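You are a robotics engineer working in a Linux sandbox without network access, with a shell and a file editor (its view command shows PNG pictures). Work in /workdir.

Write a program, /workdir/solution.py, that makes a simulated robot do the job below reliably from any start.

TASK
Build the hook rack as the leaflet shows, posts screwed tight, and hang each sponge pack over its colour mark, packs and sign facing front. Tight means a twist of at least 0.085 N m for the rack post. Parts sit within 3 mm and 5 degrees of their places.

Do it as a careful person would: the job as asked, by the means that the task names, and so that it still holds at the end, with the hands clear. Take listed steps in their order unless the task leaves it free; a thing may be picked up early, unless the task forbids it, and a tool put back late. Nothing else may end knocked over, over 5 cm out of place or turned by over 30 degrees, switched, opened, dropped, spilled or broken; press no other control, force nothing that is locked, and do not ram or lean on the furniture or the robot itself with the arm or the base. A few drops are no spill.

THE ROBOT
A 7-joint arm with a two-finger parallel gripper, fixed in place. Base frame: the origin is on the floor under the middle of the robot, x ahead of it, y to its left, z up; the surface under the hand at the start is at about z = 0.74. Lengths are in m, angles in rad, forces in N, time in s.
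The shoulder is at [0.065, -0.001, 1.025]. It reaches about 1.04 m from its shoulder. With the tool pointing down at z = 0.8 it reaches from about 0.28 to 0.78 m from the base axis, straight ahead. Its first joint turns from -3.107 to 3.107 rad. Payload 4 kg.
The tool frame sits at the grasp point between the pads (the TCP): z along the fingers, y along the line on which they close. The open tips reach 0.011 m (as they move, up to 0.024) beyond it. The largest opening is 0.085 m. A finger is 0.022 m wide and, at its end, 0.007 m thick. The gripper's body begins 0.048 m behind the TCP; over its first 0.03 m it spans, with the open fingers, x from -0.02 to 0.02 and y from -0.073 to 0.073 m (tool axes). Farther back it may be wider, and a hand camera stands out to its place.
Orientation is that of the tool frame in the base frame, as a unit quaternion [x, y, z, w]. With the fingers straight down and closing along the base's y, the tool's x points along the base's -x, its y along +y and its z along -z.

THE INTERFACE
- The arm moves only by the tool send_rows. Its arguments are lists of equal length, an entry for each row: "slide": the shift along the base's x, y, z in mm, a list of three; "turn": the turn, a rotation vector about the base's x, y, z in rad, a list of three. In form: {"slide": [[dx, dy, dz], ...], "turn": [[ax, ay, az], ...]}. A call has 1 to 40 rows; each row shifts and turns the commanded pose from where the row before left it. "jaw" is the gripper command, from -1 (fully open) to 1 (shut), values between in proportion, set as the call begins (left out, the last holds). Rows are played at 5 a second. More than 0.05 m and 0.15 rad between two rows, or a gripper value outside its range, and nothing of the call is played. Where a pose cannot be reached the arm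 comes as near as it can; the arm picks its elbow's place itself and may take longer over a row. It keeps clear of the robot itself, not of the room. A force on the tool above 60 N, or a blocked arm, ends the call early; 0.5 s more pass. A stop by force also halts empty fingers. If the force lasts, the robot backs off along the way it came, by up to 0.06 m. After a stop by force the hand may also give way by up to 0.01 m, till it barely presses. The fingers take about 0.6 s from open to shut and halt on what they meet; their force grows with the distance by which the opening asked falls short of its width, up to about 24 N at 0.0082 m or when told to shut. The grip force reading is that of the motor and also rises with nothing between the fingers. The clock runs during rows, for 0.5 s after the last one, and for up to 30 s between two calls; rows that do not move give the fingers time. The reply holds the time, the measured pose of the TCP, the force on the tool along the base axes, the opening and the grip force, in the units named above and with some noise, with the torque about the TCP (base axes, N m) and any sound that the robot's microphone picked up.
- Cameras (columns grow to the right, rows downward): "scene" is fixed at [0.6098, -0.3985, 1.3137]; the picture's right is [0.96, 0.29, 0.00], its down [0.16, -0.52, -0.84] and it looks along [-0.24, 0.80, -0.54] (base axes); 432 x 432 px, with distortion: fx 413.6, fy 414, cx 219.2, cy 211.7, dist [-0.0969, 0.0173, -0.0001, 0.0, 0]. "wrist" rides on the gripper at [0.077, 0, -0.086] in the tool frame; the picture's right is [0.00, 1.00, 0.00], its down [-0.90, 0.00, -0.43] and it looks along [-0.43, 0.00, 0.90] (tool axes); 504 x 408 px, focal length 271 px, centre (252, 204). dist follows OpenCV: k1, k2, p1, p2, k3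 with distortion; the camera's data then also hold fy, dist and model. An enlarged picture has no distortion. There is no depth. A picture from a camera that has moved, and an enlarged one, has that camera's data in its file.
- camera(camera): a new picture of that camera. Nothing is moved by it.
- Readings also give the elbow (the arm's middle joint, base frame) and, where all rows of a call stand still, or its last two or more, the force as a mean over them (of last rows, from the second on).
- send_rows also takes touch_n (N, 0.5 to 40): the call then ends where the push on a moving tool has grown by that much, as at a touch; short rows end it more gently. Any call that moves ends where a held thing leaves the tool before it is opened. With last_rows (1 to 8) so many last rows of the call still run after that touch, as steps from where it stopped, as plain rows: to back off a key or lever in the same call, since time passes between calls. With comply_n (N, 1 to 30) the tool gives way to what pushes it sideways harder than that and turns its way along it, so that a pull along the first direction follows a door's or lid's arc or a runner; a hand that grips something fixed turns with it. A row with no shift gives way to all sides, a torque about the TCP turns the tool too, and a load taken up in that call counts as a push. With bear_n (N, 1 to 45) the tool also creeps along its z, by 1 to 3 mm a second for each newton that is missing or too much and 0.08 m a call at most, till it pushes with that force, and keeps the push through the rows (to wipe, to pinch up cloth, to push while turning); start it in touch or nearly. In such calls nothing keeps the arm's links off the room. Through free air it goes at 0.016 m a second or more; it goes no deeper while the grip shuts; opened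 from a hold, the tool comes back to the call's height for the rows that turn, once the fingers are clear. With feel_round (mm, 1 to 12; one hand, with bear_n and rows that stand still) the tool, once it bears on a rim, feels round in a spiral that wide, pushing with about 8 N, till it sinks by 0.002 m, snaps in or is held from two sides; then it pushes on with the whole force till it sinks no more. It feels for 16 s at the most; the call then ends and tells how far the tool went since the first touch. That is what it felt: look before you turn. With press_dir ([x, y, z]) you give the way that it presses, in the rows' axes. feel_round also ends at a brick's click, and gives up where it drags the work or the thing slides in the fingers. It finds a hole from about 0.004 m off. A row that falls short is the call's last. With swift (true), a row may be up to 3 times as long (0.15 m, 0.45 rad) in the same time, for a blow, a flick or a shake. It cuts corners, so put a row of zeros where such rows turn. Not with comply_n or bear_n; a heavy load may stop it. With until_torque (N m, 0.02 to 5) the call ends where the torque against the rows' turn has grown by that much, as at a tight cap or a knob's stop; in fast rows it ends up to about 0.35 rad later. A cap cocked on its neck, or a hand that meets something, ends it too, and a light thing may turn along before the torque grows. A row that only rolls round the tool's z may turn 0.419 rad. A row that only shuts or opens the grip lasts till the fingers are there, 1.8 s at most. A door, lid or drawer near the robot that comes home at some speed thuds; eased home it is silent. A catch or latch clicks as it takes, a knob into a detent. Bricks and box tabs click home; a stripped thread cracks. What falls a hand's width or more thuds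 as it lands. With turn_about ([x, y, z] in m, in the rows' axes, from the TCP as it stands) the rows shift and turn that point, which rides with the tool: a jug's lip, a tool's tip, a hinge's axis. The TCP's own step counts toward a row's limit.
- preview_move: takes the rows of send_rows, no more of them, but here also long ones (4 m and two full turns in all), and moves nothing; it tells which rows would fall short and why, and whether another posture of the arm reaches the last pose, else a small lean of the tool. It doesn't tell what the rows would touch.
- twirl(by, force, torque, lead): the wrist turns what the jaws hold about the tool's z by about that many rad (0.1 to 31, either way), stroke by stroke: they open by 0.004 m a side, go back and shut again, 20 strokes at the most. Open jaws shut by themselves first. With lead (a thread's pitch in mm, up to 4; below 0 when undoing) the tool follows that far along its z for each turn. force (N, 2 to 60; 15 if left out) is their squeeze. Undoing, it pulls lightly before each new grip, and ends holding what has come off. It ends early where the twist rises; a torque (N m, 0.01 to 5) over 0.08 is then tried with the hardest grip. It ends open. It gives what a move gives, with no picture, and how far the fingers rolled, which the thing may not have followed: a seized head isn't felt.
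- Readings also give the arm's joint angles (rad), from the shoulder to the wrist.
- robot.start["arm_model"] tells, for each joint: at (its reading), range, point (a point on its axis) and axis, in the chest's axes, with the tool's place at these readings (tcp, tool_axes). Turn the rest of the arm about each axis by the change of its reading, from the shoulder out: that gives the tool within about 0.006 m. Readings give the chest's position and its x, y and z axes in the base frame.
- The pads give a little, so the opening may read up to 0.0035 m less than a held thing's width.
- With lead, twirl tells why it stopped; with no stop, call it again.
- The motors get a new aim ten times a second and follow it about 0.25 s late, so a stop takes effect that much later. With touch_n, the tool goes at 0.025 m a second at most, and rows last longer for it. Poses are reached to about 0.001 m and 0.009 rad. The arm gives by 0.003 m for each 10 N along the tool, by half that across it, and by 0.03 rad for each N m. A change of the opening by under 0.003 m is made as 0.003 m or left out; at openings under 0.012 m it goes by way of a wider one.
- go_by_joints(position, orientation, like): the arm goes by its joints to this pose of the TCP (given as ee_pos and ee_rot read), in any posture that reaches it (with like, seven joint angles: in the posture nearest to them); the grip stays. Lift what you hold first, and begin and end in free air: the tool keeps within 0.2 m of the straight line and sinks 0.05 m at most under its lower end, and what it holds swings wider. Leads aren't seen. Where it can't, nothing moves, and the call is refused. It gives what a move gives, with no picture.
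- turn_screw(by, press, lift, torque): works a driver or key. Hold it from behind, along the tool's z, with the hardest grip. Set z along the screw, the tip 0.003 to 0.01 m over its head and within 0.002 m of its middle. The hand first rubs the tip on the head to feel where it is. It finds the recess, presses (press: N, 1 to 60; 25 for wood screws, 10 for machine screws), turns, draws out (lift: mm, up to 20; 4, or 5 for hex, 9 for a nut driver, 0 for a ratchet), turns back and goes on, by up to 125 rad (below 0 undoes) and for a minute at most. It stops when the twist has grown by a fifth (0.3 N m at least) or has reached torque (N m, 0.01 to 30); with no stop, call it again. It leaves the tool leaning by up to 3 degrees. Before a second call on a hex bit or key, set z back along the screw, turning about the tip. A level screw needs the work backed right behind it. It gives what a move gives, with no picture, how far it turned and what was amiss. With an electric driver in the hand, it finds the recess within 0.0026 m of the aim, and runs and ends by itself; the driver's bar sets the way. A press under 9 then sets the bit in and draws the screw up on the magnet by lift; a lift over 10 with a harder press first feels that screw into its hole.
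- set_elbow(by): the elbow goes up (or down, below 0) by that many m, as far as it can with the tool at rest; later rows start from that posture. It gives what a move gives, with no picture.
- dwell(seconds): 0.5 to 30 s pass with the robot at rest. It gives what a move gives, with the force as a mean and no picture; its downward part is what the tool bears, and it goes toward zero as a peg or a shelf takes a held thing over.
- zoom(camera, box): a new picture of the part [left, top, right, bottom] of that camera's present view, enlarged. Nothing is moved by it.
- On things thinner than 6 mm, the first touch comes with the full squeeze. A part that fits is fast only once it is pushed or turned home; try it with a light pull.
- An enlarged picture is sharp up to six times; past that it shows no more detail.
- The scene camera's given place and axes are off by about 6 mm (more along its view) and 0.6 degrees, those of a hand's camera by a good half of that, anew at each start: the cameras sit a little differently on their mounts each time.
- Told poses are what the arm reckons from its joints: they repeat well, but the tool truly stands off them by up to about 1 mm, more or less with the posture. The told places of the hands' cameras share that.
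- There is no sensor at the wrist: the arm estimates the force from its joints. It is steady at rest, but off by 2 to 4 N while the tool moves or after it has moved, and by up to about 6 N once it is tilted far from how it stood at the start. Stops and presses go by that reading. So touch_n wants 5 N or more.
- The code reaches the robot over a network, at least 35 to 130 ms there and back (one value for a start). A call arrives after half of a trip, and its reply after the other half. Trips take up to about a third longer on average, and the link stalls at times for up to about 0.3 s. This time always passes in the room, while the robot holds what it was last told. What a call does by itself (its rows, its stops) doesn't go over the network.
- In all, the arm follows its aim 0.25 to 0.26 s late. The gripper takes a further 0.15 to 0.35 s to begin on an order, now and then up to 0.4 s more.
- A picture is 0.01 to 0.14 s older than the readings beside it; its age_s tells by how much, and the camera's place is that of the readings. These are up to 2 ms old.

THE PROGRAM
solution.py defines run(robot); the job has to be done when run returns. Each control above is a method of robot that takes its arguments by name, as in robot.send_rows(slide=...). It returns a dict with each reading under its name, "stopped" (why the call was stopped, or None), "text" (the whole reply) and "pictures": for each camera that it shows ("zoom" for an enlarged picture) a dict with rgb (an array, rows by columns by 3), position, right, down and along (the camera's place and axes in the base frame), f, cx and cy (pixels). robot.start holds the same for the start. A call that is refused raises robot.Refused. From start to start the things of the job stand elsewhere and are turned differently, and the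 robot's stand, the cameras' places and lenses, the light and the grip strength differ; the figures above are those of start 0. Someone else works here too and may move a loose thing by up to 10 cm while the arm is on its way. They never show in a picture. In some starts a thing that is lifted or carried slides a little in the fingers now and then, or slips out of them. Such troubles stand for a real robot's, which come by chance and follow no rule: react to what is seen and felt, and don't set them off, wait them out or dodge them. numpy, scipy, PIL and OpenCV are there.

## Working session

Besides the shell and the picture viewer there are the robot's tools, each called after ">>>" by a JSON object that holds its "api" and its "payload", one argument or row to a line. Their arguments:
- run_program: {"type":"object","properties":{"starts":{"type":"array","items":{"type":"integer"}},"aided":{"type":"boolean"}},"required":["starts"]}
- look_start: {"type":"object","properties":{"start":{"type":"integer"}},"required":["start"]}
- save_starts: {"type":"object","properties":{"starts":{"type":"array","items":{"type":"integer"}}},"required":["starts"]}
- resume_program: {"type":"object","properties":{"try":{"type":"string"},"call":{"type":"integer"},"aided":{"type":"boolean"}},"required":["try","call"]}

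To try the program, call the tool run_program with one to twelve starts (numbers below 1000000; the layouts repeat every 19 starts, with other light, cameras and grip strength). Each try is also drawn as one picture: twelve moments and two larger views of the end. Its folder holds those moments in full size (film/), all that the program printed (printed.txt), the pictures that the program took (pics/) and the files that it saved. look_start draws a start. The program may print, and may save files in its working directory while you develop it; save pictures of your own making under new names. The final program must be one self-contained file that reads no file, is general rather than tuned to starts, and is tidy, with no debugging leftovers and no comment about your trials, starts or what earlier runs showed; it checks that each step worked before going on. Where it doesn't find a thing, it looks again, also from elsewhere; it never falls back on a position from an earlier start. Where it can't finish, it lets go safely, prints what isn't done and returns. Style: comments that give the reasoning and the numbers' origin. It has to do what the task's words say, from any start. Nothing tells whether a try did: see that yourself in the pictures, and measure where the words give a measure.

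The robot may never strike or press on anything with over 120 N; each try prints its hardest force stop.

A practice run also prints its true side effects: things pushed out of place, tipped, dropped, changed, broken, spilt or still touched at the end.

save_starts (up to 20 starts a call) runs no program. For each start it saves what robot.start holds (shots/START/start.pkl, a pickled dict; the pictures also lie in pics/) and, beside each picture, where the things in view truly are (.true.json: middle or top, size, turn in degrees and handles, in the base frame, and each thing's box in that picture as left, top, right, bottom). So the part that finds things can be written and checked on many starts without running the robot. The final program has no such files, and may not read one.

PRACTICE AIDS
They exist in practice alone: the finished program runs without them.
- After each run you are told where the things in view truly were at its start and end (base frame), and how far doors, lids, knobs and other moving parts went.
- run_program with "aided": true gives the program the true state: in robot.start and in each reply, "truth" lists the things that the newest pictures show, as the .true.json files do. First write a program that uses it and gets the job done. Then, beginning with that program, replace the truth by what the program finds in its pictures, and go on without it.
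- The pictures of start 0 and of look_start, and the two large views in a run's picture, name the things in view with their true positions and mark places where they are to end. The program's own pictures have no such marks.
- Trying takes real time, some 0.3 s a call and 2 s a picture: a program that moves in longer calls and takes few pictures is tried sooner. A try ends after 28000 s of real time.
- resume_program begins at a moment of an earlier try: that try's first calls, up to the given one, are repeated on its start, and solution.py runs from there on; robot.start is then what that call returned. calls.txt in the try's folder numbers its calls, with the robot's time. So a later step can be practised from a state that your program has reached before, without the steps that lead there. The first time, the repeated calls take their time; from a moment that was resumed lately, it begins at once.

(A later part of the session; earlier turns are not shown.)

>>> {"api": "run_program", "payload": {
  "starts": [120,121,122,123,124,125]
}}

```text
start 120: the program ran to its end; ended at 1222 s after 556 calls; force stops 0; side effects: none; picture: runs/047_start120/film.png
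truly, at the start (base frame, m): hook rack base middle [0.519, 0.291, 0.751], turned -46.0 degrees; notched bar middle [0.498, 0.072, 0.749], turned -47.0 degrees; saddle hook middle [0.609, 0.058, 0.771], turned -41.0 degrees; saddle hook middle [0.642, 0.028, 0.771], turned -41.0 degrees; saddle hook middle [0.676, -0.002, 0.771], turned -41.0 degrees; pink sponge pack middle [0.318, 0.404, 0.785], turned -51.0 degrees; orange sponge pack middle [0.418, 0.522, 0.785], turned -75.0 degrees; purple sponge pack middle [0.256, 0.37, 0.785], turned -21.0 degrees; hook rack sign middle [0.431, 0.225, 0.766], turned 136.0 degrees; rack post middle [0.74, 0.159, 0.75], turned -7.0 degrees; rack post middle [0.75, 0.12, 0.75], turned 4.0 degrees; hook holder middle [0.657, 0.044, 0.76], turned -41.0 degrees
truly, at the end (base frame, m): hook rack base middle [0.519, 0.291, 0.751], turned -46.0 degrees; notched bar middle [0.544, 0.315, 0.881], turned -46.0 degrees; saddle hook middle [0.475, 0.345, 0.877], turned -46.0 degrees; saddle hook middle [0.572, 0.244, 0.877], turned -46.0 degrees; saddle hook middle [0.523, 0.295, 0.877], turned -46.0 degrees; pink sponge pack middle [0.471, 0.342, 0.838], turned -46.0 degrees; orange sponge pack middle [0.519, 0.291, 0.838], turned -46.0 degrees; purple sponge pack middle [0.568, 0.241, 0.838], turned -45.0 degrees; hook rack sign middle [0.544, 0.315, 0.916], turned -46.0 degrees; rack post middle [0.457, 0.406, 0.831], turned 146.0 degrees; rack post middle [0.631, 0.226, 0.831], turned -100.0 degrees; address label middle [0.285, 0.582, 0.815], turned -45.0 degrees; label feeder middle [0.33, 0.626, 0.777], turned -45.0 degrees; mascara box middle [0.177, 0.53, 0.751], turned -45.0 degrees; face powder box middle [0.11, 0.449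, 0.752], turned -45.0 degrees; hook rack leaflet middle [0.717, 0.454, 0.873], turned -40.0 degrees
truly, parts that move: brown carton right wall turns from 90 (shut) to 0 (open) degrees: 2 at the start, 2 to 2 on the way, 2 at the end; brown carton right top flap turns from 90 (shut) to 0 (open) degrees: -0 at the start, -0 to -0 on the way, -0 at the end; brown carton right bottom flap turns from 90 (shut) to 0 (open) degrees: -0 at the start, -0 to -0 on the way, -0 at the end; brown carton back bottom flap turns from 90 (shut) to 0 (open) degrees: 0 at the start, 0 to 0 on the way, 0 at the end
Setback: the arm stopped: stopped in row 16: the held thing left the tool; the commanded pose is now the measured one
The rack is built, and every part was seen in its place.

start 121: the program ran to its end; ended at 931 s after 429 calls; force stops 0; side effects: none; picture: runs/047_start121/film.png
truly, at the start (base frame, m): hook rack base middle [0.464, 0.445, 0.751], turned -41.0 degrees; notched bar middle [0.364, 0.364, 0.749], turned -31.0 degrees; saddle hook middle [0.366, 0.153, 0.771], turned -47.0 degrees; saddle hook middle [0.396, 0.12, 0.771], turned -47.0 degrees; saddle hook middle [0.426, 0.087, 0.771], turned -47.0 degrees; pink sponge pack middle [0.169, 0.4, 0.785], turned -47.0 degrees; orange sponge pack middle [0.342, 0.603, 0.785], turned 34.0 degrees; purple sponge pack middle [0.196, 0.449, 0.785], turned 156.0 degrees; hook rack sign middle [0.332, 0.297, 0.766], turned -45.0 degrees; rack post middle [0.638, 0.287, 0.818], turned 135.0 degrees; rack post middle [0.558, 0.246, 0.818], turned 125.0 degrees; hook holder middle [0.412, 0.135, 0.76], turned -47.0 degrees; address label middle [0.179, 0.688, 0.815], turned -45.0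 degrees; hook rack leaflet middle [0.657, 0.57, 0.873], turned -46.0 degrees; face powder box middle [0.004, 0.555, 0.752], turned -45.0 degrees; mascara box middle [0.071, 0.636, 0.751], turned -45.0 degrees
truly, at the end (base frame, m): hook rack base middle [0.464, 0.445, 0.751], turned -42.0 degrees; notched bar middle [0.487, 0.471, 0.881], turned -42.0 degrees; saddle hook middle [0.519, 0.403, 0.877], turned -42.0 degrees; saddle hook middle [0.415, 0.496, 0.877], turned -42.0 degrees; saddle hook middle [0.468, 0.449, 0.877], turned -42.0 degrees; pink sponge pack middle [0.412, 0.492, 0.838], turned -42.0 degrees; orange sponge pack middle [0.465, 0.446, 0.838], turned -43.0 degrees; purple sponge pack middle [0.516, 0.4, 0.838], turned -42.0 degrees; hook rack sign middle [0.487, 0.472, 0.916], turned -42.0 degrees; rack post middle [0.394, 0.554, 0.831], turned 169.0 degrees; rack post middle [0.581, 0.389, 0.831], turned 135.0 degrees; address label middle [0.179, 0.688, 0.815], turned -45.0 degrees; label feeder middle [0.223, 0.733, 0.777], turned -45.0 degrees; mascara box middle [0.071, 0.636, 0.751], turned -45.0 degrees; hook holder middle [0.412, 0.135, 0.76], turned -48.0 degrees; face powder box middle [0.004, 0.555, 0.752], turned -45.0 degrees
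truly, parts that move: brown carton back top flap turns from 90 (shut) to 0 (open) degrees: 0 at the start, 0 to 0 on the way, 0 at the end; brown carton right top flap turns from 90 (shut) to 0 (open) degrees: -0 at the start, -0 to -0 on the way, -0 at the end; brown carton back bottom flap turns from 90 (shut) to 0 (open) degrees: 0 at the start, 0 to 0 on the way, 0 at the end; brown carton right bottom flap turns from 90 (shut) to 0 (open) degrees: -0 at the start, -0 to -0 on the way, -0 at the end; brown carton back wall turns from 90 (shut) to 0 (open) degrees: 178 at the start, 178 to 178 on the way, 178 at the end; brown carton right wall turns from 90 (shut) to 0 (open) degrees: 2 at the start, 2 to 2 on the way, 2 at the end
The rack is built, and every part was seen in its place.

start 122: the program ran to its end; ended at 1084 s after 495 calls; force stops 0; side effects: none; picture: runs/047_start122/film.png
truly, at the start (base frame, m): hook rack base middle [0.468, 0.451, 0.751], turned -48.0 degrees; notched bar middle [0.433, 0.191, 0.749], turned 131.0 degrees; saddle hook middle [0.54, 0.224, 0.771], turned -45.0 degrees; saddle hook middle [0.572, 0.192, 0.771], turned -45.0 degrees; saddle hook middle [0.604, 0.16, 0.771], turned -45.0 degrees; pink sponge pack middle [0.32, 0.584, 0.785], turned -69.0 degrees; orange sponge pack middle [0.341, 0.65, 0.785], turned -59.0 degrees; purple sponge pack middle [0.219, 0.492, 0.785], turned -47.0 degrees; hook rack sign middle [0.346, 0.371, 0.766], turned -44.0 degrees; rack post middle [0.649, 0.32, 0.75], turned -76.0 degrees; rack post middle [0.701, 0.28, 0.75], turned -11.0 degrees; hook holder middle [0.588, 0.207, 0.76], turned -45.0 degrees; wrapped soap middle [0.661, 0.032,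 0.765], turned -45.0 degrees
truly, at the end (base frame, m): hook rack base middle [0.468, 0.451, 0.751], turned -48.0 degrees; notched bar middle [0.494, 0.474, 0.881], turned -48.0 degrees; saddle hook middle [0.473, 0.455, 0.877], turned -48.0 degrees; saddle hook middle [0.426, 0.507, 0.877], turned -48.0 degrees; saddle hook middle [0.519, 0.403, 0.877], turned -48.0 degrees; pink sponge pack middle [0.423, 0.504, 0.838], turned -49.0 degrees; orange sponge pack middle [0.469, 0.451, 0.838], turned -49.0 degrees; purple sponge pack middle [0.516, 0.401, 0.838], turned -49.0 degrees; hook rack sign middle [0.494, 0.474, 0.916], turned -48.0 degrees; rack post middle [0.578, 0.381, 0.831], turned 148.0 degrees; rack post middle [0.412, 0.568, 0.831], turned -175.0 degrees; address label middle [0.25, 0.759, 0.815], turned -45.0 degrees; face powder box middle [0.074, 0.626, 0.752], turned -45.0 degrees; mascara box middle [0.141, 0.707, 0.751], turned -45.0 degrees; label feeder middle [0.294, 0.803, 0.777], turned -45.0 degrees; hook holder middle [0.588, 0.208, 0.76], turned -45.0 degrees
truly, parts that move: brown carton back wall turns from 90 (shut) to 0 (open) degrees: 178 at the start, 178 to 178 on the way, 178 at the end; brown carton right wall turns from 90 (shut) to 0 (open) degrees: 2 at the start, 2 to 2 on the way, 2 at the end; brown carton back bottom flap turns from 90 (shut) to 0 (open) degrees: 0 at the start, 0 to 0 on the way, 0 at the end; brown carton right bottom flap turns from 90 (shut) to 0 (open) degrees: -0 at the start, -0 to -0 on the way, -0 at the end; brown carton right top flap turns from 90 (shut) to 0 (open) degrees: -0 at the start, -0 to -0 on the way, -0 at the end
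The rack is built, and every part was seen in its place.

start 123: the program ran to its end; ended at 1068 s after 508 calls; force stops 0; side effects: none; picture: runs/047_start123/film.png
truly, at the start (base frame, m): hook rack base middle [0.448, 0.327, 0.751], turned -41.0 degrees; notched bar middle [0.431, 0.11, 0.749], turned 136.0 degrees; saddle hook middle [0.569, 0.155, 0.771], turned -44.0 degrees; saddle hook middle [0.601, 0.124, 0.771], turned -44.0 degrees; saddle hook middle [0.633, 0.093, 0.771], turned -44.0 degrees; pink sponge pack middle [0.289, 0.448, 0.785], turned -49.0 degrees; orange sponge pack middle [0.327, 0.579, 0.785], turned -48.0 degrees; purple sponge pack middle [0.268, 0.244, 0.785], turned -58.0 degrees; hook rack sign middle [0.411, 0.217, 0.766], turned -44.0 degrees; rack post middle [0.619, 0.225, 0.818], turned 131.0 degrees; rack post middle [0.738, 0.211, 0.818], turned 121.0 degrees; hook holder middle [0.616, 0.139, 0.76], turned -44.0 degrees; wrapped soap middle [0.626, -0.074, 0.765], turned -45.0 degrees; lip balm middle [0.679, -0.021, 0.773], turned -45.0 degrees; face cream jar middle [0.73, 0.03, 0.762], turned -45.0 degrees; roll-on perfume middle [0.778, 0.078, 0.78], turned -45.0 degrees
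truly, at the end (base frame, m): hook rack base middle [0.448, 0.328, 0.751], turned -41.0 degrees; notched bar middle [0.471, 0.354, 0.881], turned 139.0 degrees; saddle hook middle [0.505, 0.285, 0.877], turned -41.0 degrees; saddle hook middle [0.399, 0.378, 0.877], turned -41.0 degrees; saddle hook middle [0.451, 0.332, 0.877], turned -41.0 degrees; pink sponge pack middle [0.395, 0.374, 0.838], turned -41.0 degrees; orange sponge pack middle [0.448, 0.328, 0.838], turned -40.0 degrees; purple sponge pack middle [0.502, 0.282, 0.838], turned -42.0 degrees; hook rack sign middle [0.471, 0.353, 0.916], turned -41.0 degrees; rack post middle [0.377, 0.436, 0.831], turned 172.0 degrees; rack post middle [0.565, 0.272, 0.831], turned -94.0 degrees; address label middle [0.214, 0.653, 0.815], turned -45.0 degrees; hook rack leaflet middle [0.622, 0.47, 0.873], turned -36.0 degrees; mascara box middle [0.106, 0.601, 0.751], turned -45.0 degrees; label feeder middle [0.259, 0.697, 0.777], turned -45.0 degrees; face powder box middle [0.039, 0.52, 0.752], turned -45.0 degrees
truly, parts that move: brown carton back top flap turns from 90 (shut) to 0 (open) degrees: 0 at the start, 0 to 0 on the way, 0 at the end; brown carton right top flap turns from 90 (shut) to 0 (open) degrees: -0 at the start, -0 to -0 on the way, -0 at the end; brown carton right bottom flap turns from 90 (shut) to 0 (open) degrees: -0 at the start, -0 to -0 on the way, -0 at the end; brown carton back bottom flap turns from 90 (shut) to 0 (open) degrees: 0 at the start, 0 to 0 on the way, 0 at the end; brown carton back wall turns from 90 (shut) to 0 (open) degrees: 178 at the start, 178 to 178 on the way, 178 at the end; brown carton right wall turns from 90 (shut) to 0 (open) degrees: 2 at the start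, 2 to 2 on the way, 2 at the end
Setback: the arm stopped: stopped in row 7: the held thing left the tool; the commanded pose is now the measured one
The rack is built, and every part was seen in its place.

start 124: the program ran to its end; ended at 1131 s after 494 calls; force stops 0; side effects: none; picture: runs/047_start124/film.png
truly, at the start (base frame, m): hook rack base middle [0.528, 0.302, 0.751], turned 117.0 degrees; notched bar middle [0.494, 0.037, 0.749], turned 128.0 degrees; saddle hook middle [0.604, 0.07, 0.771], turned -40.0 degrees; saddle hook middle [0.639, 0.041, 0.771], turned -40.0 degrees; saddle hook middle [0.674, 0.012, 0.771], turned -40.0 degrees; pink sponge pack middle [0.347, 0.425, 0.785], turned -8.0 degrees; orange sponge pack middle [0.431, 0.494, 0.785], turned -53.0 degrees; purple sponge pack middle [0.209, 0.303, 0.785], turned -11.0 degrees; hook rack sign middle [0.45, 0.202, 0.766], turned -45.0 degrees; rack post middle [0.7, 0.167, 0.818], turned 107.0 degrees; rack post middle [0.761, 0.221, 0.818], turned 112.0 degrees; wrapped soap middle [0.696, -0.145, 0.765], turned -45.0 degrees; hook holder middle [0.653, 0.058, 0.76], turned -40.0 degrees; lip balm middle [0.75, -0.092, 0.773], turned -45.0 degrees
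truly, at the end (base frame, m): hook rack base middle [0.528, 0.302, 0.751], turned 117.0 degrees; notched bar middle [0.498, 0.287, 0.881], turned -63.0 degrees; saddle hook middle [0.492, 0.362, 0.877], turned 117.0 degrees; saddle hook middle [0.555, 0.237, 0.877], turned 117.0 degrees; saddle hook middle [0.523, 0.301, 0.877], turned 117.0 degrees; pink sponge pack middle [0.559, 0.239, 0.838], turned 116.0 degrees; orange sponge pack middle [0.527, 0.302, 0.838], turned 116.0 degrees; purple sponge pack middle [0.495, 0.364, 0.838], turned 117.0 degrees; hook rack sign middle [0.497, 0.287, 0.916], turned 117.0 degrees; rack post middle [0.553, 0.175, 0.831], turned 126.0 degrees; rack post middle [0.441, 0.398, 0.831], turned -107.0 degrees; address label middle [0.285, 0.582, 0.815], turned -45.0 degrees; label feeder middle [0.33, 0.626, 0.777], turned -45.0 degrees; mascara box middle [0.177, 0.53, 0.751], turned -45.0 degrees; face powder box middle [0.11, 0.449, 0.752], turned -45.0 degrees; hook rack leaflet middle [0.749, 0.452, 0.873], turned -50.0 degrees
truly, parts that move: brown carton right top flap turns from 90 (shut) to 0 (open) degrees: -0 at the start, -0 to -0 on the way, -0 at the end; brown carton right bottom flap turns from 90 (shut) to 0 (open) degrees: -0 at the start, -0 to -0 on the way, -0 at the end; brown carton right wall turns from 90 (shut) to 0 (open) degrees: 2 at the start, 2 to 2 on the way, 2 at the end; brown carton back bottom flap turns from 90 (shut) to 0 (open) degrees: 0 at the start, 0 to 0 on the way, 0 at the end
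The rack is built, and every part was seen in its place.

start 125: the program ran to its end; ended at 1166 s after 521 calls; force stops 0; side effects: none; picture: runs/047_start125/film.png
truly, at the start (base frame, m): hook rack base middle [0.483, 0.44, 0.751], turned -43.0 degrees; notched bar middle [0.337, 0.328, 0.749], turned -41.0 degrees; saddle hook middle [0.496, 0.176, 0.771], turned -27.0 degrees; saddle hook middle [0.536, 0.156, 0.771], turned -27.0 degrees; saddle hook middle [0.576, 0.136, 0.771], turned -27.0 degrees; pink sponge pack middle [0.293, 0.547, 0.785], turned -10.0 degrees; orange sponge pack middle [0.321, 0.653, 0.785], turned -22.0 degrees; purple sponge pack middle [0.216, 0.5, 0.785], turned -21.0 degrees; hook rack sign middle [0.382, 0.376, 0.766], turned 129.0 degrees; rack post middle [0.671, 0.342, 0.75], turned 30.0 degrees; rack post middle [0.75, 0.278, 0.75], turned -126.0 degrees; hook holder middle [0.546, 0.176, 0.76], turned -27.0 degrees; wrapped soap middle [0.661, 0.032, 0.765], turned -45.0 degrees; lip balm middle [0.714, 0.085, 0.773], turned -45.0 degrees; face cream jar middle [0.765, 0.136, 0.762], turned -45.0 degrees; roll-on perfume middle [0.813, 0.184, 0.78], turned -45.0 degrees
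truly, at the end (base frame, m): hook rack base middle [0.483, 0.44, 0.751], turned -43.0 degrees; notched bar middle [0.506, 0.465, 0.881], turned 137.0 degrees; saddle hook middle [0.487, 0.443, 0.877], turned -43.0 degrees; saddle hook middle [0.537, 0.396, 0.877], turned -43.0 degrees; saddle hook middle [0.436, 0.491, 0.877], turned -43.0 degrees; pink sponge pack middle [0.433, 0.488, 0.838], turned -43.0 degrees; orange sponge pack middle [0.483, 0.439, 0.838], turned -42.0 degrees; purple sponge pack middle [0.534, 0.392, 0.838], turned -43.0 degrees; hook rack sign middle [0.507, 0.465, 0.916], turned -43.0 degrees; rack post middle [0.598, 0.38, 0.831], turned -89.0 degrees; rack post middle [0.415, 0.551, 0.831], turned -57.0 degrees; address label middle [0.25, 0.759, 0.815], turned -45.0 degrees; face powder box middle [0.074, 0.626, 0.752], turned -45.0 degrees; mascara box middle [0.141, 0.707, 0.751], turned -45.0 degrees; hook holder middle [0.546, 0.174, 0.76], turned -26.0 degrees; label feeder middle [0.294, 0.803, 0.777], turned -45.0 degrees
truly, parts that move: brown carton back wall turns from 90 (shut) to 0 (open) degrees: 178 at the start, 178 to 178 on the way, 178 at the end; brown carton right wall turns from 90 (shut) to 0 (open) degrees: 2 at the start, 2 to 2 on the way, 2 at the end; brown carton right bottom flap turns from 90 (shut) to 0 (open) degrees: -0 at the start, -0 to -0 on the way, -0 at the end; brown carton back bottom flap turns from 90 (shut) to 0 (open) degrees: 0 at the start, 0 to 0 on the way, 0 at the end; brown carton right top flap turns from 90 (shut) to 0 (open) degrees: -0 at the start, -0 to -0 on the way, -0 at the end
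The rack is built, and every part was seen in its place.
```

```bash
cd /workdir && cat tools/judge.py; ls runs/047_start124; cat runs/047_start124/printed.txt | head
```

```text
"""judge.py : reads a pasted 'truly, at the end' line from stdin and prints the parts in the base's frame."""
import re,sys,numpy as np
for line in sys.stdin:
    T=re.findall(r'([a-z\- ]+) middle \[([^\]]+)\], turned (-?[\d.]+)',line)
    if not T: continue
    T=[(n.strip(),1000*np.array(eval(p)),float(y)) for n,p,y in T]
    b=[t for t in T if t[0].endswith('base')][0]; a=np.radians(b[2]); R=np.array([[np.cos(a),np.sin(a),0],[-np.sin(a),np.cos(a),0],[0,0,1]])
    print(*[f"{n.split()[-1]}{(R@(p-b[1])+[0,0,11]).round().astype(int).tolist()}y{(y-b[2]+180)%360-180:.0f}".replace(' ','') for n,p,y in T if n.split()[-1] in('post','bar','hook','pack','sign')])
calls.txt
film
film.png
pics
printed.txt
solution.py
The rack is built, and every part was seen in its place.
```

View /workdir/runs/047_start124/film.png

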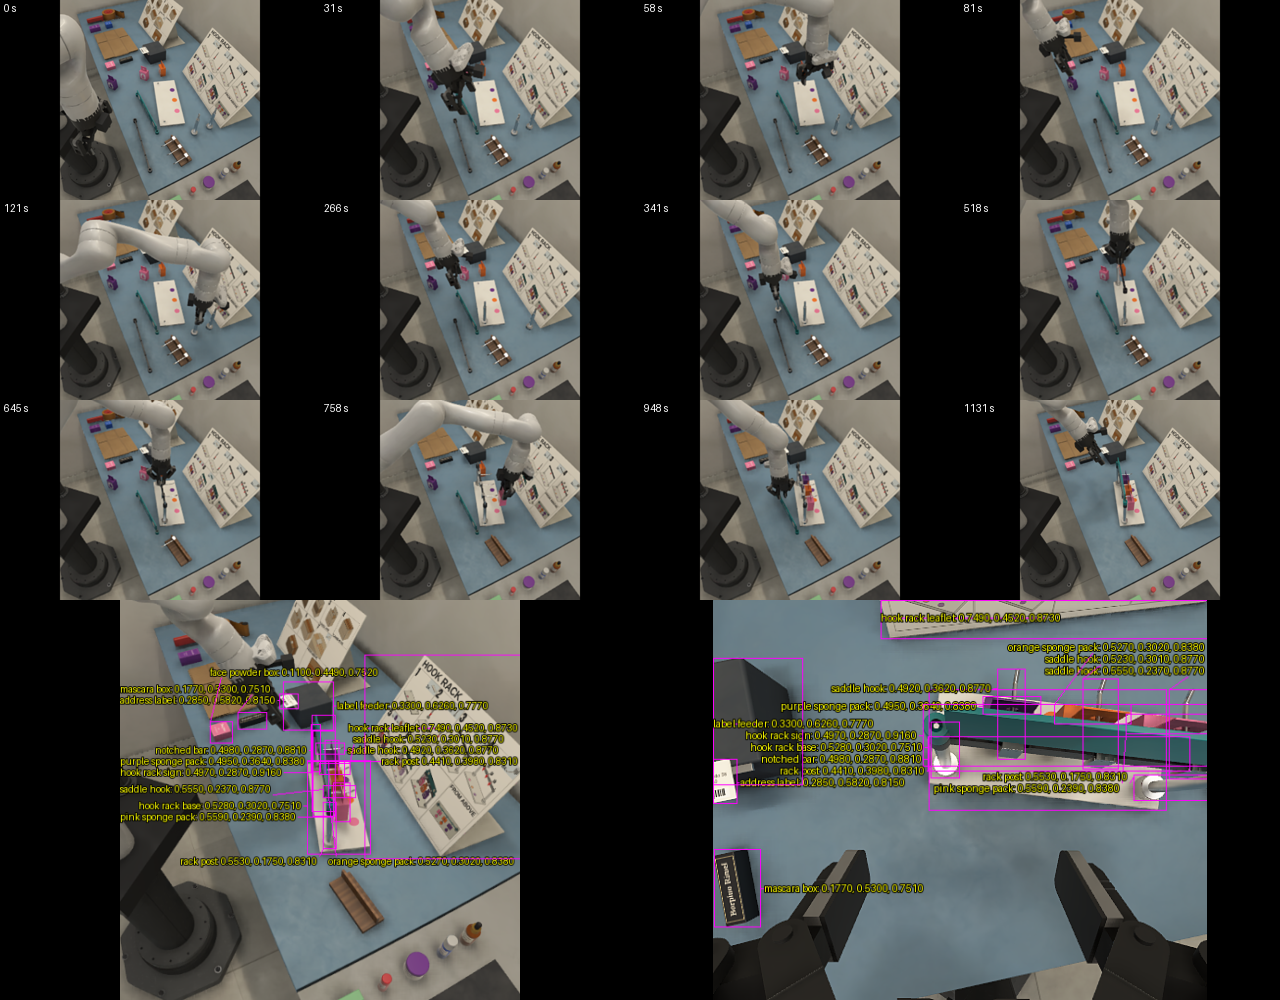

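```bash
cd /workdir && python3 tools/judge.py <<'E'
hook rack base middle [0.519, 0.291, 0.751], turned -46.0 degrees; notched bar middle [0.544, 0.315, 0.881], turned -46.0 degrees; saddle hook middle [0.475, 0.345, 0.877], turned -46.0 degrees; saddle hook middle [0.572, 0.244, 0.877], turned -46.0 degrees; saddle hook middle [0.523, 0.295, 0.877], turned -46.0 degrees; pink sponge pack middle [0.471, 0.342, 0.838], turned -46.0 degrees; orange sponge pack middle [0.519, 0.291, 0.838], turned -46.0 degrees; purple sponge pack middle [0.568, 0.241, 0.838], turned -45.0 degrees; hook rack sign middle [0.544, 0.315, 0.916], turned -46.0 degrees; rack post middle [0.457, 0.406, 0.831], turned 146.0 degrees; rack post middle [0.631, 0.226, 0.831], turned -100.0 degrees
hook rack base middle [0.464, 0.445, 0.751], turned -42.0 degrees; notched bar middle [0.487, 0.471, 0.881], turned -42.0 degrees; saddle hook middle [0.519, 0.403, 0.877], turned -42.0 degrees; saddle hook middle [0.415, 0.496, 0.877], turned -42.0 degrees; saddle hook middle [0.468, 0.449, 0.877], turned -42.0 degrees; pink sponge pack middle [0.412, 0.492, 0.838], turned -42.0 degrees; orange sponge pack middle [0.465, 0.446, 0.838], turned -43.0 degrees; purple sponge pack middle [0.516, 0.4, 0.838], turned -42.0 degrees; hook rack sign middle [0.487, 0.472, 0.916], turned -42.0 degrees; rack post middle [0.394, 0.554, 0.831], turned 169.0 degrees; rack post middle [0.581, 0.389, 0.831], turned 135.0 degrees
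hook rack base middle [0.468, 0.451, 0.751], turned -48.0 degrees; notched bar middle [0.494, 0.474, 0.881], turned -48.0 degrees; saddle hook middle [0.473, 0.455, 0.877], turned -48.0 degrees; saddle hook middle [0.426, 0.507, 0.877], turned -48.0 degrees; saddle hook middle [0.519, 0.403, 0.877], turned -48.0 degrees; pink sponge pack middle [0.423, 0.504, 0.838], turned -49.0 degrees; orange sponge pack middle [0.469, 0.451, 0.838], turned -49.0 degrees; purple sponge pack middle [0.516, 0.401, 0.838], turned -49.0 degrees; hook rack sign middle [0.494, 0.474, 0.916], turned -48.0 degrees; rack post middle [0.578, 0.381, 0.831], turned 148.0 degrees; rack post middle [0.412, 0.568, 0.831], turned -175.0 degrees
hook rack base middle [0.448, 0.328, 0.751], turned -41.0 degrees; notched bar middle [0.471, 0.354, 0.881], turned 139.0 degrees; saddle hook middle [0.505, 0.285, 0.877], turned -41.0 degrees; saddle hook middle [0.399, 0.378, 0.877], turned -41.0 degrees; saddle hook middle [0.451, 0.332, 0.877], turned -41.0 degrees; pink sponge pack middle [0.395, 0.374, 0.838], turned -41.0 degrees; orange sponge pack middle [0.448, 0.328, 0.838], turned -40.0 degrees; purple sponge pack middle [0.502, 0.282, 0.838], turned -42.0 degrees; hook rack sign middle [0.471, 0.353, 0.916], turned -41.0 degrees; rack post middle [0.377, 0.436, 0.831], turned 172.0 degrees; rack post middle [0.565, 0.272, 0.831], turned -94.0 degrees
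hook rack base middle [0.528, 0.302, 0.751], turned 117.0 degrees; notched bar middle [0.498, 0.287, 0.881], turned -63.0 degrees; saddle hook middle [0.492, 0.362, 0.877], turned 117.0 degrees; saddle hook middle [0.555, 0.237, 0.877], turned 117.0 degrees; saddle hook middle [0.523, 0.301, 0.877], turned 117.0 degrees; pink sponge pack middle [0.559, 0.239, 0.838], turned 116.0 degrees; orange sponge pack middle [0.527, 0.302, 0.838], turned 116.0 degrees; purple sponge pack middle [0.495, 0.364, 0.838], turned 117.0 degrees; hook rack sign middle [0.497, 0.287, 0.916], turned 117.0 degrees; rack post middle [0.553, 0.175, 0.831], turned 126.0 degrees; rack post middle [0.441, 0.398, 0.831], turned -107.0 degrees
hook rack base middle [0.483, 0.44, 0.751], turned -43.0 degrees; notched bar middle [0.506, 0.465, 0.881], turned 137.0 degrees; saddle hook middle [0.487, 0.443, 0.877], turned -43.0 degrees; saddle hook middle [0.537, 0.396, 0.877], turned -43.0 degrees; saddle hook middle [0.436, 0.491, 0.877], turned -43.0 degrees; pink sponge pack middle [0.433, 0.488, 0.838], turned -43.0 degrees; orange sponge pack middle [0.483, 0.439, 0.838], turned -42.0 degrees; purple sponge pack middle [0.534, 0.392, 0.838], turned -43.0 degrees; hook rack sign middle [0.507, 0.465, 0.916], turned -43.0 degrees; rack post middle [0.598, 0.38, 0.831], turned -89.0 degrees; rack post middle [0.415, 0.551, 0.831], turned -57.0 degrees
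E
for s in 120 121 122 123 124 125; do echo $s; grep -i twirl runs/047_start$s/calls.txt | cut -c1-200; done
```

```text
bar[0,35,141]y0 hook[-69,6,137]y0 hook[71,5,137]y0 hook[0,6,137]y0 pack[-70,1,98]y0 pack[0,0,98]y0 pack[70,1,98]y1 sign[0,35,176]y0 post[-126,35,91]y-168 post[125,35,91]y-54
bar[0,35,141]y0 hook[69,6,137]y0 hook[-71,5,137]y0 hook[0,6,137]y0 pack[-70,0,98]y0 pack[0,1,98]y-1 pack[69,1,98]y0 sign[-1,35,176]y0 post[-125,34,91]y-149 post[124,37,91]y177
bar[0,35,141]y0 hook[0,6,137]y0 hook[-70,6,137]y0 hook[70,6,137]y0 pack[-69,2,98]y-1 pack[1,1,98]y-1 pack[69,2,98]y-1 sign[0,35,176]y0 post[126,35,91]y-164 post[-124,37,91]y-127
bar[0,35,141]y-180 hook[71,5,137]y0 hook[-70,6,137]y0 hook[0,5,137]y0 pack[-70,0,98]y0 pack[0,0,98]y1 pack[71,1,98]y-1 sign[1,34,176]y0 post[-124,35,91]y-147 post[125,34,91]y-53
bar[0,34,141]y-180 hook[70,5,137]y0 hook[-70,5,137]y0 hook[1,5,137]y0 pack[-70,1,98]y-1 pack[0,1,98]y-1 pack[70,1,98]y0 sign[1,34,176]y0 post[-125,35,91]y9 post[125,34,91]y136
bar[0,34,141]y-180 hook[1,5,137]y0 hook[70,5,137]y0 hook[-69,5,137]y0 pack[-69,1,98]y0 pack[1,-1,98]y1 pack[70,0,98]y0 sign[1,35,176]y0 post[125,35,91]y-46 post[-125,35,91]y-14
120
124 301.7 s twirl
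125 363.6 s twirl
202 598.4 s twirl
203 662.1 s twirl
121
78 176.6 s twirl
79 237.6 s twirl
110 342.1 s twirl
111 403.2 s twirl
122
127 307.8 s twirl
128 368.4 s twirl
184 525.0 s twirl
185 577.3 s twirl
123
80 180.9 s twirl
81 241.6 s twirl
135 406.6 s twirl
136 467.7 s twirl
124
87 199.1 s twirl
88 250.4 s twirl
142 414.3 s twirl
143 466.0 s twirl
125
106 253.8 s twirl
107 313.7 s twirl
186 545.7 s twirl
187 614.7 s twirl
```

>>> {"api": "run_program", "payload": {
  "starts": [126,127,128,129,130,131]
}}

```text
start 126: the program ran to its end; ended at 1244 s after 604 calls; force stops 0; side effects: none; picture: runs/048_start126/film.png
truly, at the start (base frame, m): hook rack base middle [0.512, 0.354, 0.751], turned -51.0 degrees; notched bar middle [0.375, 0.237, 0.749], turned -37.0 degrees; saddle hook middle [0.515, 0.07, 0.771], turned -20.0 degrees; saddle hook middle [0.557, 0.055, 0.771], turned -20.0 degrees; saddle hook middle [0.6, 0.04, 0.771], turned -20.0 degrees; pink sponge pack middle [0.309, 0.504, 0.785], turned -62.0 degrees; orange sponge pack middle [0.501, 0.586, 0.785], turned -31.0 degrees; purple sponge pack middle [0.225, 0.367, 0.785], turned -22.0 degrees; hook rack sign middle [0.435, 0.272, 0.766], turned -47.0 degrees; rack post middle [0.72, 0.234, 0.75], turned 49.0 degrees; rack post middle [0.788, 0.175, 0.818], turned 97.0 degrees; face powder box middle [0.11, 0.52, 0.752], turned -45.0 degrees; address label middle [0.285, 0.653, 0.815], turned -45.0 degrees; mascara box middle [0.177, 0.601, 0.751], turned -45.0 degrees; label feeder middle [0.33, 0.697, 0.777], turned -45.0 degrees; brown carton right bottom flap middle [0.023, 0.638, 0.744], turned to -0.0 degrees (shut 90.0, open 0.0)
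truly, at the end (base frame, m): hook rack base middle [0.512, 0.354, 0.751], turned -51.0 degrees; notched bar middle [0.538, 0.376, 0.881], turned -51.0 degrees; saddle hook middle [0.471, 0.412, 0.877], turned -51.0 degrees; saddle hook middle [0.56, 0.304, 0.877], turned -51.0 degrees; saddle hook middle [0.516, 0.358, 0.877], turned -51.0 degrees; pink sponge pack middle [0.468, 0.409, 0.838], turned -50.0 degrees; orange sponge pack middle [0.513, 0.355, 0.838], turned -50.0 degrees; purple sponge pack middle [0.556, 0.301, 0.838], turned -51.0 degrees; hook rack sign middle [0.538, 0.376, 0.916], turned -51.0 degrees; rack post middle [0.618, 0.28, 0.831], turned 125.0 degrees; rack post middle [0.459, 0.473, 0.831], turned 104.0 degrees; address label middle [0.285, 0.653, 0.815], turned -45.0 degrees; face powder box middle [0.11, 0.52, 0.752], turned -45.0 degrees; mascara box middle [0.177, 0.601, 0.751], turned -45.0 degrees; label feeder middle [0.33, 0.697, 0.777], turned -45.0 degrees; hook holder middle [0.565, 0.076, 0.76], turned -20.0 degrees
truly, parts that move: brown carton right bottom flap turns from 90 (shut) to 0 (open) degrees: -0 at the start, -0 to -0 on the way, -0 at the end; brown carton back top flap turns from 90 (shut) to 0 (open) degrees: 0 at the start, 0 to 0 on the way, 0 at the end; brown carton right top flap turns from 90 (shut) to 0 (open) degrees: -0 at the start, -0 to -0 on the way, -0 at the end; brown carton back wall turns from 90 (shut) to 0 (open) degrees: 178 at the start, 178 to 178 on the way, 178 at the end; brown carton back bottom flap turns from 90 (shut) to 0 (open) degrees: 0 at the start, 0 to 0 on the way, 0 at the end; brown carton right wall turns from 90 (shut) to 0 (open) degrees: 2 at the start, 2 to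 2 on the way, 2 at the end
Setback: the arm stopped: stopped in row 13: the held thing left the tool; the commanded pose is now the measured one
Setback: the arm stopped: stopped in row 23: the held thing left the tool; the commanded pose is now the measured one
The rack is built, and every part was seen in its place.

start 127: the program ran to its end; ended at 1178 s after 576 calls; force stops 0; side effects: none; picture: runs/048_start127/film.png
truly, at the start (base frame, m): hook rack base middle [0.518, 0.343, 0.751], turned -52.0 degrees; notched bar middle [0.414, 0.141, 0.749], turned -45.0 degrees; saddle hook middle [0.55, 0.099, 0.771], turned -48.0 degrees; saddle hook middle [0.58, 0.065, 0.771], turned -48.0 degrees; saddle hook middle [0.611, 0.032, 0.771], turned -48.0 degrees; pink sponge pack middle [0.326, 0.475, 0.785], turned 87.0 degrees; orange sponge pack middle [0.454, 0.582, 0.785], turned -67.0 degrees; purple sponge pack middle [0.244, 0.335, 0.785], turned -33.0 degrees; hook rack sign middle [0.371, 0.327, 0.766], turned 135.0 degrees; rack post middle [0.687, 0.216, 0.75], turned 33.0 degrees; rack post middle [0.805, 0.191, 0.818], turned 115.0 degrees; wrapped soap middle [0.696, -0.074, 0.765], turned -45.0 degrees; hook holder middle [0.596, 0.08, 0.76], turned -48.0 degrees; lip balm middle [0.75, -0.021, 0.773], turned -45.0 degrees
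truly, at the end (base frame, m): hook rack base middle [0.518, 0.343, 0.751], turned -52.0 degrees; notched bar middle [0.546, 0.364, 0.881], turned -52.0 degrees; saddle hook middle [0.566, 0.29, 0.877], turned -52.0 degrees; saddle hook middle [0.48, 0.4, 0.877], turned -52.0 degrees; saddle hook middle [0.522, 0.346, 0.877], turned -52.0 degrees; pink sponge pack middle [0.476, 0.397, 0.838], turned -52.0 degrees; orange sponge pack middle [0.519, 0.344, 0.838], turned -52.0 degrees; purple sponge pack middle [0.562, 0.287, 0.838], turned -53.0 degrees; hook rack sign middle [0.546, 0.364, 0.916], turned -52.0 degrees; rack post middle [0.623, 0.265, 0.831], turned -81.0 degrees; rack post middle [0.469, 0.463, 0.831], turned -178.0 degrees; address label middle [0.285, 0.653, 0.815], turned -45.0 degrees; face powder box middle [0.11, 0.52, 0.752], turned -45.0 degrees; mascara box middle [0.177, 0.601, 0.751], turned -45.0 degrees; label feeder middle [0.33, 0.697, 0.777], turned -45.0 degrees; hook holder middle [0.596, 0.08, 0.76], turned -48.0 degrees
truly, parts that move: brown carton back top flap turns from 90 (shut) to 0 (open) degrees: 0 at the start, 0 to 0 on the way, 0 at the end; brown carton right top flap turns from 90 (shut) to 0 (open) degrees: -0 at the start, -0 to -0 on the way, -0 at the end; brown carton back bottom flap turns from 90 (shut) to 0 (open) degrees: 0 at the start, 0 to 0 on the way, 0 at the end; brown carton right bottom flap turns from 90 (shut) to 0 (open) degrees: -0 at the start, -0 to -0 on the way, -0 at the end; brown carton back wall turns from 90 (shut) to 0 (open) degrees: 178 at the start, 178 to 178 on the way, 178 at the end; brown carton right wall turns from 90 (shut) to 0 (open) degrees: 2 at the start, 2 to 2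 on the way, 2 at the end
Setback: the arm stopped: stopped in row 8: the held thing left the tool; the commanded pose is now the measured one
Setback: the arm stopped: stopped in row 9: the held thing left the tool; the commanded pose is now the measured one
Setback: the arm stopped: stopped in row 8: the held thing left the tool; the commanded pose is now the measured one
The rack is built, and every part was seen in its place.

start 128: the program ran to its end; ended at 1374 s after 693 calls; force stops 0; side effects: none; picture: runs/048_start128/film.png
truly, at the start (base frame, m): hook rack base middle [0.626, 0.375, 0.751], turned -44.0 degrees; notched bar middle [0.534, 0.127, 0.749], turned -43.0 degrees; saddle hook middle [0.662, 0.13, 0.771], turned -55.0 degrees; saddle hook middle [0.688, 0.093, 0.771], turned -55.0 degrees; saddle hook middle [0.714, 0.057, 0.771], turned -55.0 degrees; pink sponge pack middle [0.411, 0.284, 0.785], turned -47.0 degrees; orange sponge pack middle [0.45, 0.471, 0.785], turned 70.0 degrees; purple sponge pack middle [0.29, 0.433, 0.785], turned -35.0 degrees; hook rack sign middle [0.464, 0.319, 0.766], turned 139.0 degrees; rack post middle [0.811, 0.274, 0.818], turned 167.0 degrees; rack post middle [0.774, 0.189, 0.818], turned 119.0 degrees; hook holder middle [0.706, 0.106, 0.76], turned -55.0 degrees; wrapped soap middle [0.767, -0.074, 0.765], turned -45.0 degrees; lip balm middle [0.82, -0.021, 0.773], turned -45.0 degrees; face cream jar middle [0.871, 0.03, 0.762], turned -45.0 degrees
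truly, at the end (base frame, m): hook rack base middle [0.581, 0.335, 0.751], turned -55.0 degrees; notched bar middle [0.61, 0.355, 0.881], turned 125.0 degrees; saddle hook middle [0.626, 0.281, 0.877], turned -55.0 degrees; saddle hook middle [0.586, 0.338, 0.877], turned -55.0 degrees; saddle hook middle [0.546, 0.396, 0.877], turned -55.0 degrees; pink sponge pack middle [0.542, 0.393, 0.838], turned -55.0 degrees; orange sponge pack middle [0.582, 0.335, 0.838], turned -56.0 degrees; purple sponge pack middle [0.623, 0.278, 0.838], turned -55.0 degrees; hook rack sign middle [0.61, 0.355, 0.916], turned -55.0 degrees; rack post middle [0.682, 0.253, 0.831], turned 137.0 degrees; rack post middle [0.539, 0.458, 0.831], turned -17.0 degrees; address label middle [0.356, 0.653, 0.815], turned -45.0 degrees; face powder box middle [0.18, 0.52, 0.752], turned -45.0 degrees; mascara box middle [0.247, 0.601, 0.751], turned -45.0 degrees; label feeder middle [0.4, 0.697, 0.777], turned -45.0 degrees; hook rack leaflet middle [0.758, 0.571, 0.873], turned -40.0 degrees
truly, parts that move: brown carton right wall turns from 90 (shut) to 0 (open) degrees: 2 at the start, 2 to 2 on the way, 2 at the end; brown carton right bottom flap turns from 90 (shut) to 0 (open) degrees: -0 at the start, -0 to -0 on the way, -0 at the end; brown carton right top flap turns from 90 (shut) to 0 (open) degrees: -0 at the start, -0 to -0 on the way, -0 at the end; brown carton back bottom flap turns from 90 (shut) to 0 (open) degrees: 0 at the start, 0 to 0 on the way, 0 at the end
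Setback: the arm stopped: stopped in row 4: the held thing left the tool; the commanded pose is now the measured one
Setback: the arm stopped: stopped in row 22: the held thing left the tool; the commanded pose is now the measured one
Setback: no longer in place: left pack
The rack is built, and every part was seen in its place.

start 129: the program ran to its end; ended at 960 s after 446 calls; force stops 0; side effects: none; picture: runs/048_start129/film.png
truly, at the start (base frame, m): hook rack base middle [0.513, 0.345, 0.751], turned -39.0 degrees; notched bar middle [0.371, 0.213, 0.749], turned -37.0 degrees; saddle hook middle [0.538, 0.082, 0.771], turned -58.0 degrees; saddle hook middle [0.562, 0.043, 0.771], turned -58.0 degrees; saddle hook middle [0.585, 0.005, 0.771], turned -58.0 degrees; pink sponge pack middle [0.33, 0.461, 0.785], turned -64.0 degrees; orange sponge pack middle [0.372, 0.556, 0.785], turned 102.0 degrees; purple sponge pack middle [0.25, 0.363, 0.785], turned -53.0 degrees; hook rack sign middle [0.418, 0.283, 0.766], turned -43.0 degrees; rack post middle [0.733, 0.289, 0.818], turned 113.0 degrees; rack post middle [0.708, 0.126, 0.818], turned 158.0 degrees; hook holder middle [0.58, 0.055, 0.76], turned -58.0 degrees; hook rack leaflet middle [0.657, 0.609, 0.873], turned -49.0 degrees
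truly, at the end (base frame, m): hook rack base middle [0.513, 0.345, 0.751], turned -39.0 degrees; notched bar middle [0.534, 0.372, 0.881], turned -39.0 degrees; saddle hook middle [0.516, 0.35, 0.877], turned -39.0 degrees; saddle hook middle [0.462, 0.392, 0.877], turned -39.0 degrees; saddle hook middle [0.571, 0.305, 0.877], turned -39.0 degrees; pink sponge pack middle [0.459, 0.389, 0.838], turned -38.0 degrees; orange sponge pack middle [0.512, 0.345, 0.838], turned -39.0 degrees; purple sponge pack middle [0.568, 0.301, 0.838], turned -38.0 degrees; hook rack sign middle [0.535, 0.372, 0.916], turned -38.0 degrees; rack post middle [0.437, 0.45, 0.831], turned 103.0 degrees; rack post middle [0.633, 0.294, 0.831], turned 179.0 degrees; address label middle [0.285, 0.653, 0.815], turned -45.0 degrees; face powder box middle [0.11, 0.52, 0.752], turned -45.0 degrees; mascara box middle [0.177, 0.601, 0.751], turned -45.0 degrees; label feeder middle [0.33, 0.697, 0.777], turned -45.0 degrees; hook rack leaflet middle [0.657, 0.609, 0.873], turned -49.0 degrees
truly, parts that move: brown carton back bottom flap turns from 90 (shut) to 0 (open) degrees: 0 at the start, 0 to 0 on the way, 0 at the end; brown carton right bottom flap turns from 90 (shut) to 0 (open) degrees: -0 at the start, -0 to -0 on the way, -0 at the end; brown carton right wall turns from 90 (shut) to 0 (open) degrees: 2 at the start, 2 to 2 on the way, 2 at the end; brown carton back wall turns from 90 (shut) to 0 (open) degrees: 178 at the start, 178 to 178 on the way, 178 at the end
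The rack is built, and every part was seen in its place.

start 130: the program ran to its end; ended at 1271 s after 571 calls; force stops 0; side effects: none; picture: runs/048_start130/film.png
truly, at the start (base frame, m): hook rack base middle [0.507, 0.474, 0.751], turned 159.0 degrees; notched bar middle [0.404, 0.304, 0.749], turned 131.0 degrees; saddle hook middle [0.554, 0.207, 0.771], turned -46.0 degrees; saddle hook middle [0.585, 0.174, 0.771], turned -46.0 degrees; saddle hook middle [0.616, 0.142, 0.771], turned -46.0 degrees; pink sponge pack middle [0.329, 0.574, 0.785], turned 18.0 degrees; orange sponge pack middle [0.352, 0.653, 0.785], turned -20.0 degrees; purple sponge pack middle [0.19, 0.494, 0.785], turned -41.0 degrees; hook rack sign middle [0.403, 0.378, 0.766], turned -44.0 degrees; rack post middle [0.629, 0.284, 0.818], turned 158.0 degrees; rack post middle [0.713, 0.303, 0.75], turned 98.0 degrees; hook holder middle [0.6, 0.189, 0.76], turned -46.0 degrees
truly, at the end (base frame, m): hook rack base middle [0.507, 0.474, 0.751], turned 159.0 degrees; notched bar middle [0.495, 0.442, 0.881], turned -21.0 degrees; saddle hook middle [0.506, 0.469, 0.877], turned 159.0 degrees; saddle hook middle [0.571, 0.443, 0.877], turned 159.0 degrees; saddle hook middle [0.441, 0.494, 0.877], turned 159.0 degrees; pink sponge pack middle [0.573, 0.448, 0.838], turned 159.0 degrees; orange sponge pack middle [0.508, 0.474, 0.838], turned 158.0 degrees; purple sponge pack middle [0.443, 0.498, 0.838], turned 159.0 degrees; hook rack sign middle [0.495, 0.442, 0.916], turned 159.0 degrees; rack post middle [0.611, 0.396, 0.831], turned 170.0 degrees; rack post middle [0.378, 0.486, 0.831], turned -169.0 degrees; address label middle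 [0.25, 0.759, 0.815], turned -45.0 degrees; face powder box middle [0.074, 0.626, 0.752], turned -45.0 degrees; mascara box middle [0.141, 0.707, 0.751], turned -45.0 degrees; label feeder middle [0.294, 0.803, 0.777], turned -45.0 degrees; hook rack leaflet middle [0.698, 0.623, 0.873], turned -46.0 degrees
truly, parts that move: brown carton back top flap turns from 90 (shut) to 0 (open) degrees: 0 at the start, 0 to 0 on the way, 0 at the end; brown carton right top flap turns from 90 (shut) to 0 (open) degrees: -0 at the start, -0 to -0 on the way, -0 at the end; brown carton back bottom flap turns from 90 (shut) to 0 (open) degrees: 0 at the start, 0 to 0 on the way, 0 at the end; brown carton right bottom flap turns from 90 (shut) to 0 (open) degrees: -0 at the start, -0 to -0 on the way, -0 at the end; brown carton back wall turns from 90 (shut) to 0 (open) degrees: 178 at the start, 178 to 178 on the way, 178 at the end; brown carton right wall turns from 90 (shut) to 0 (open) degrees: 2 at the start, 2 to 2 on the way, 2 at the end
Setback: the arm stopped: stopped in row 6: the held thing left the tool; the commanded pose is now the measured one
The rack is built, and every part was seen in its place.

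start 131: the program ran to its end; ended at 1199 s after 538 calls; force stops 0; side effects: none; picture: runs/048_start131/film.png
truly, at the start (base frame, m): hook rack base middle [0.494, 0.395, 0.751], turned -35.0 degrees; notched bar middle [0.331, 0.287, 0.749], turned -44.0 degrees; saddle hook middle [0.492, 0.178, 0.746], turned -135.0 degrees; saddle hook middle [0.558, 0.117, 0.771], turned -54.0 degrees; saddle hook middle [0.584, 0.08, 0.771], turned -54.0 degrees; pink sponge pack middle [0.297, 0.489, 0.785], turned -37.0 degrees; orange sponge pack middle [0.333, 0.54, 0.785], turned -65.0 degrees; purple sponge pack middle [0.184, 0.398, 0.785], turned -48.0 degrees; hook rack sign middle [0.405, 0.3, 0.766], turned -45.0 degrees; rack post middle [0.699, 0.293, 0.818], turned 105.0 degrees; rack post middle [0.677, 0.225, 0.75], turned 171.0 degrees; hook holder middle [0.575, 0.13, 0.76], turned -54.0 degrees
truly, at the end (base frame, m): hook rack base middle [0.493, 0.395, 0.751], turned -35.0 degrees; notched bar middle [0.513, 0.424, 0.881], turned 145.0 degrees; saddle hook middle [0.553, 0.36, 0.877], turned -35.0 degrees; saddle hook middle [0.497, 0.4, 0.877], turned -35.0 degrees; saddle hook middle [0.44, 0.44, 0.877], turned -35.0 degrees; pink sponge pack middle [0.437, 0.436, 0.838], turned -35.0 degrees; orange sponge pack middle [0.494, 0.396, 0.838], turned -34.0 degrees; purple sponge pack middle [0.551, 0.356, 0.838], turned -35.0 degrees; hook rack sign middle [0.513, 0.424, 0.916], turned -35.0 degrees; rack post middle [0.411, 0.496, 0.831], turned -21.0 degrees; rack post middle [0.616, 0.352, 0.831], turned -81.0 degrees; address label middle [0.25, 0.688, 0.815], turned -45.0 degrees; face powder box middle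 [0.074, 0.555, 0.752], turned -45.0 degrees; mascara box middle [0.141, 0.636, 0.751], turned -45.0 degrees; label feeder middle [0.294, 0.733, 0.777], turned -45.0 degrees; hook rack leaflet middle [0.696, 0.571, 0.873], turned -29.0 degrees
truly, parts that move: brown carton back top flap turns from 90 (shut) to 0 (open) degrees: 0 at the start, 0 to 0 on the way, 0 at the end; brown carton back wall turns from 90 (shut) to 0 (open) degrees: 178 at the start, 178 to 178 on the way, 178 at the end; brown carton back bottom flap turns from 90 (shut) to 0 (open) degrees: 0 at the start, 0 to 0 on the way, 0 at the end; brown carton right top flap turns from 90 (shut) to 0 (open) degrees: -0 at the start, -0 to -0 on the way, -0 at the end; brown carton right bottom flap turns from 90 (shut) to 0 (open) degrees: -0 at the start, -0 to -0 on the way, -0 at the end; brown carton right wall turns from 90 (shut) to 0 (open) degrees: 2 at the start, 2 to 2 on the way, 2 at the end
The rack is built, and every part was seen in its place.
```

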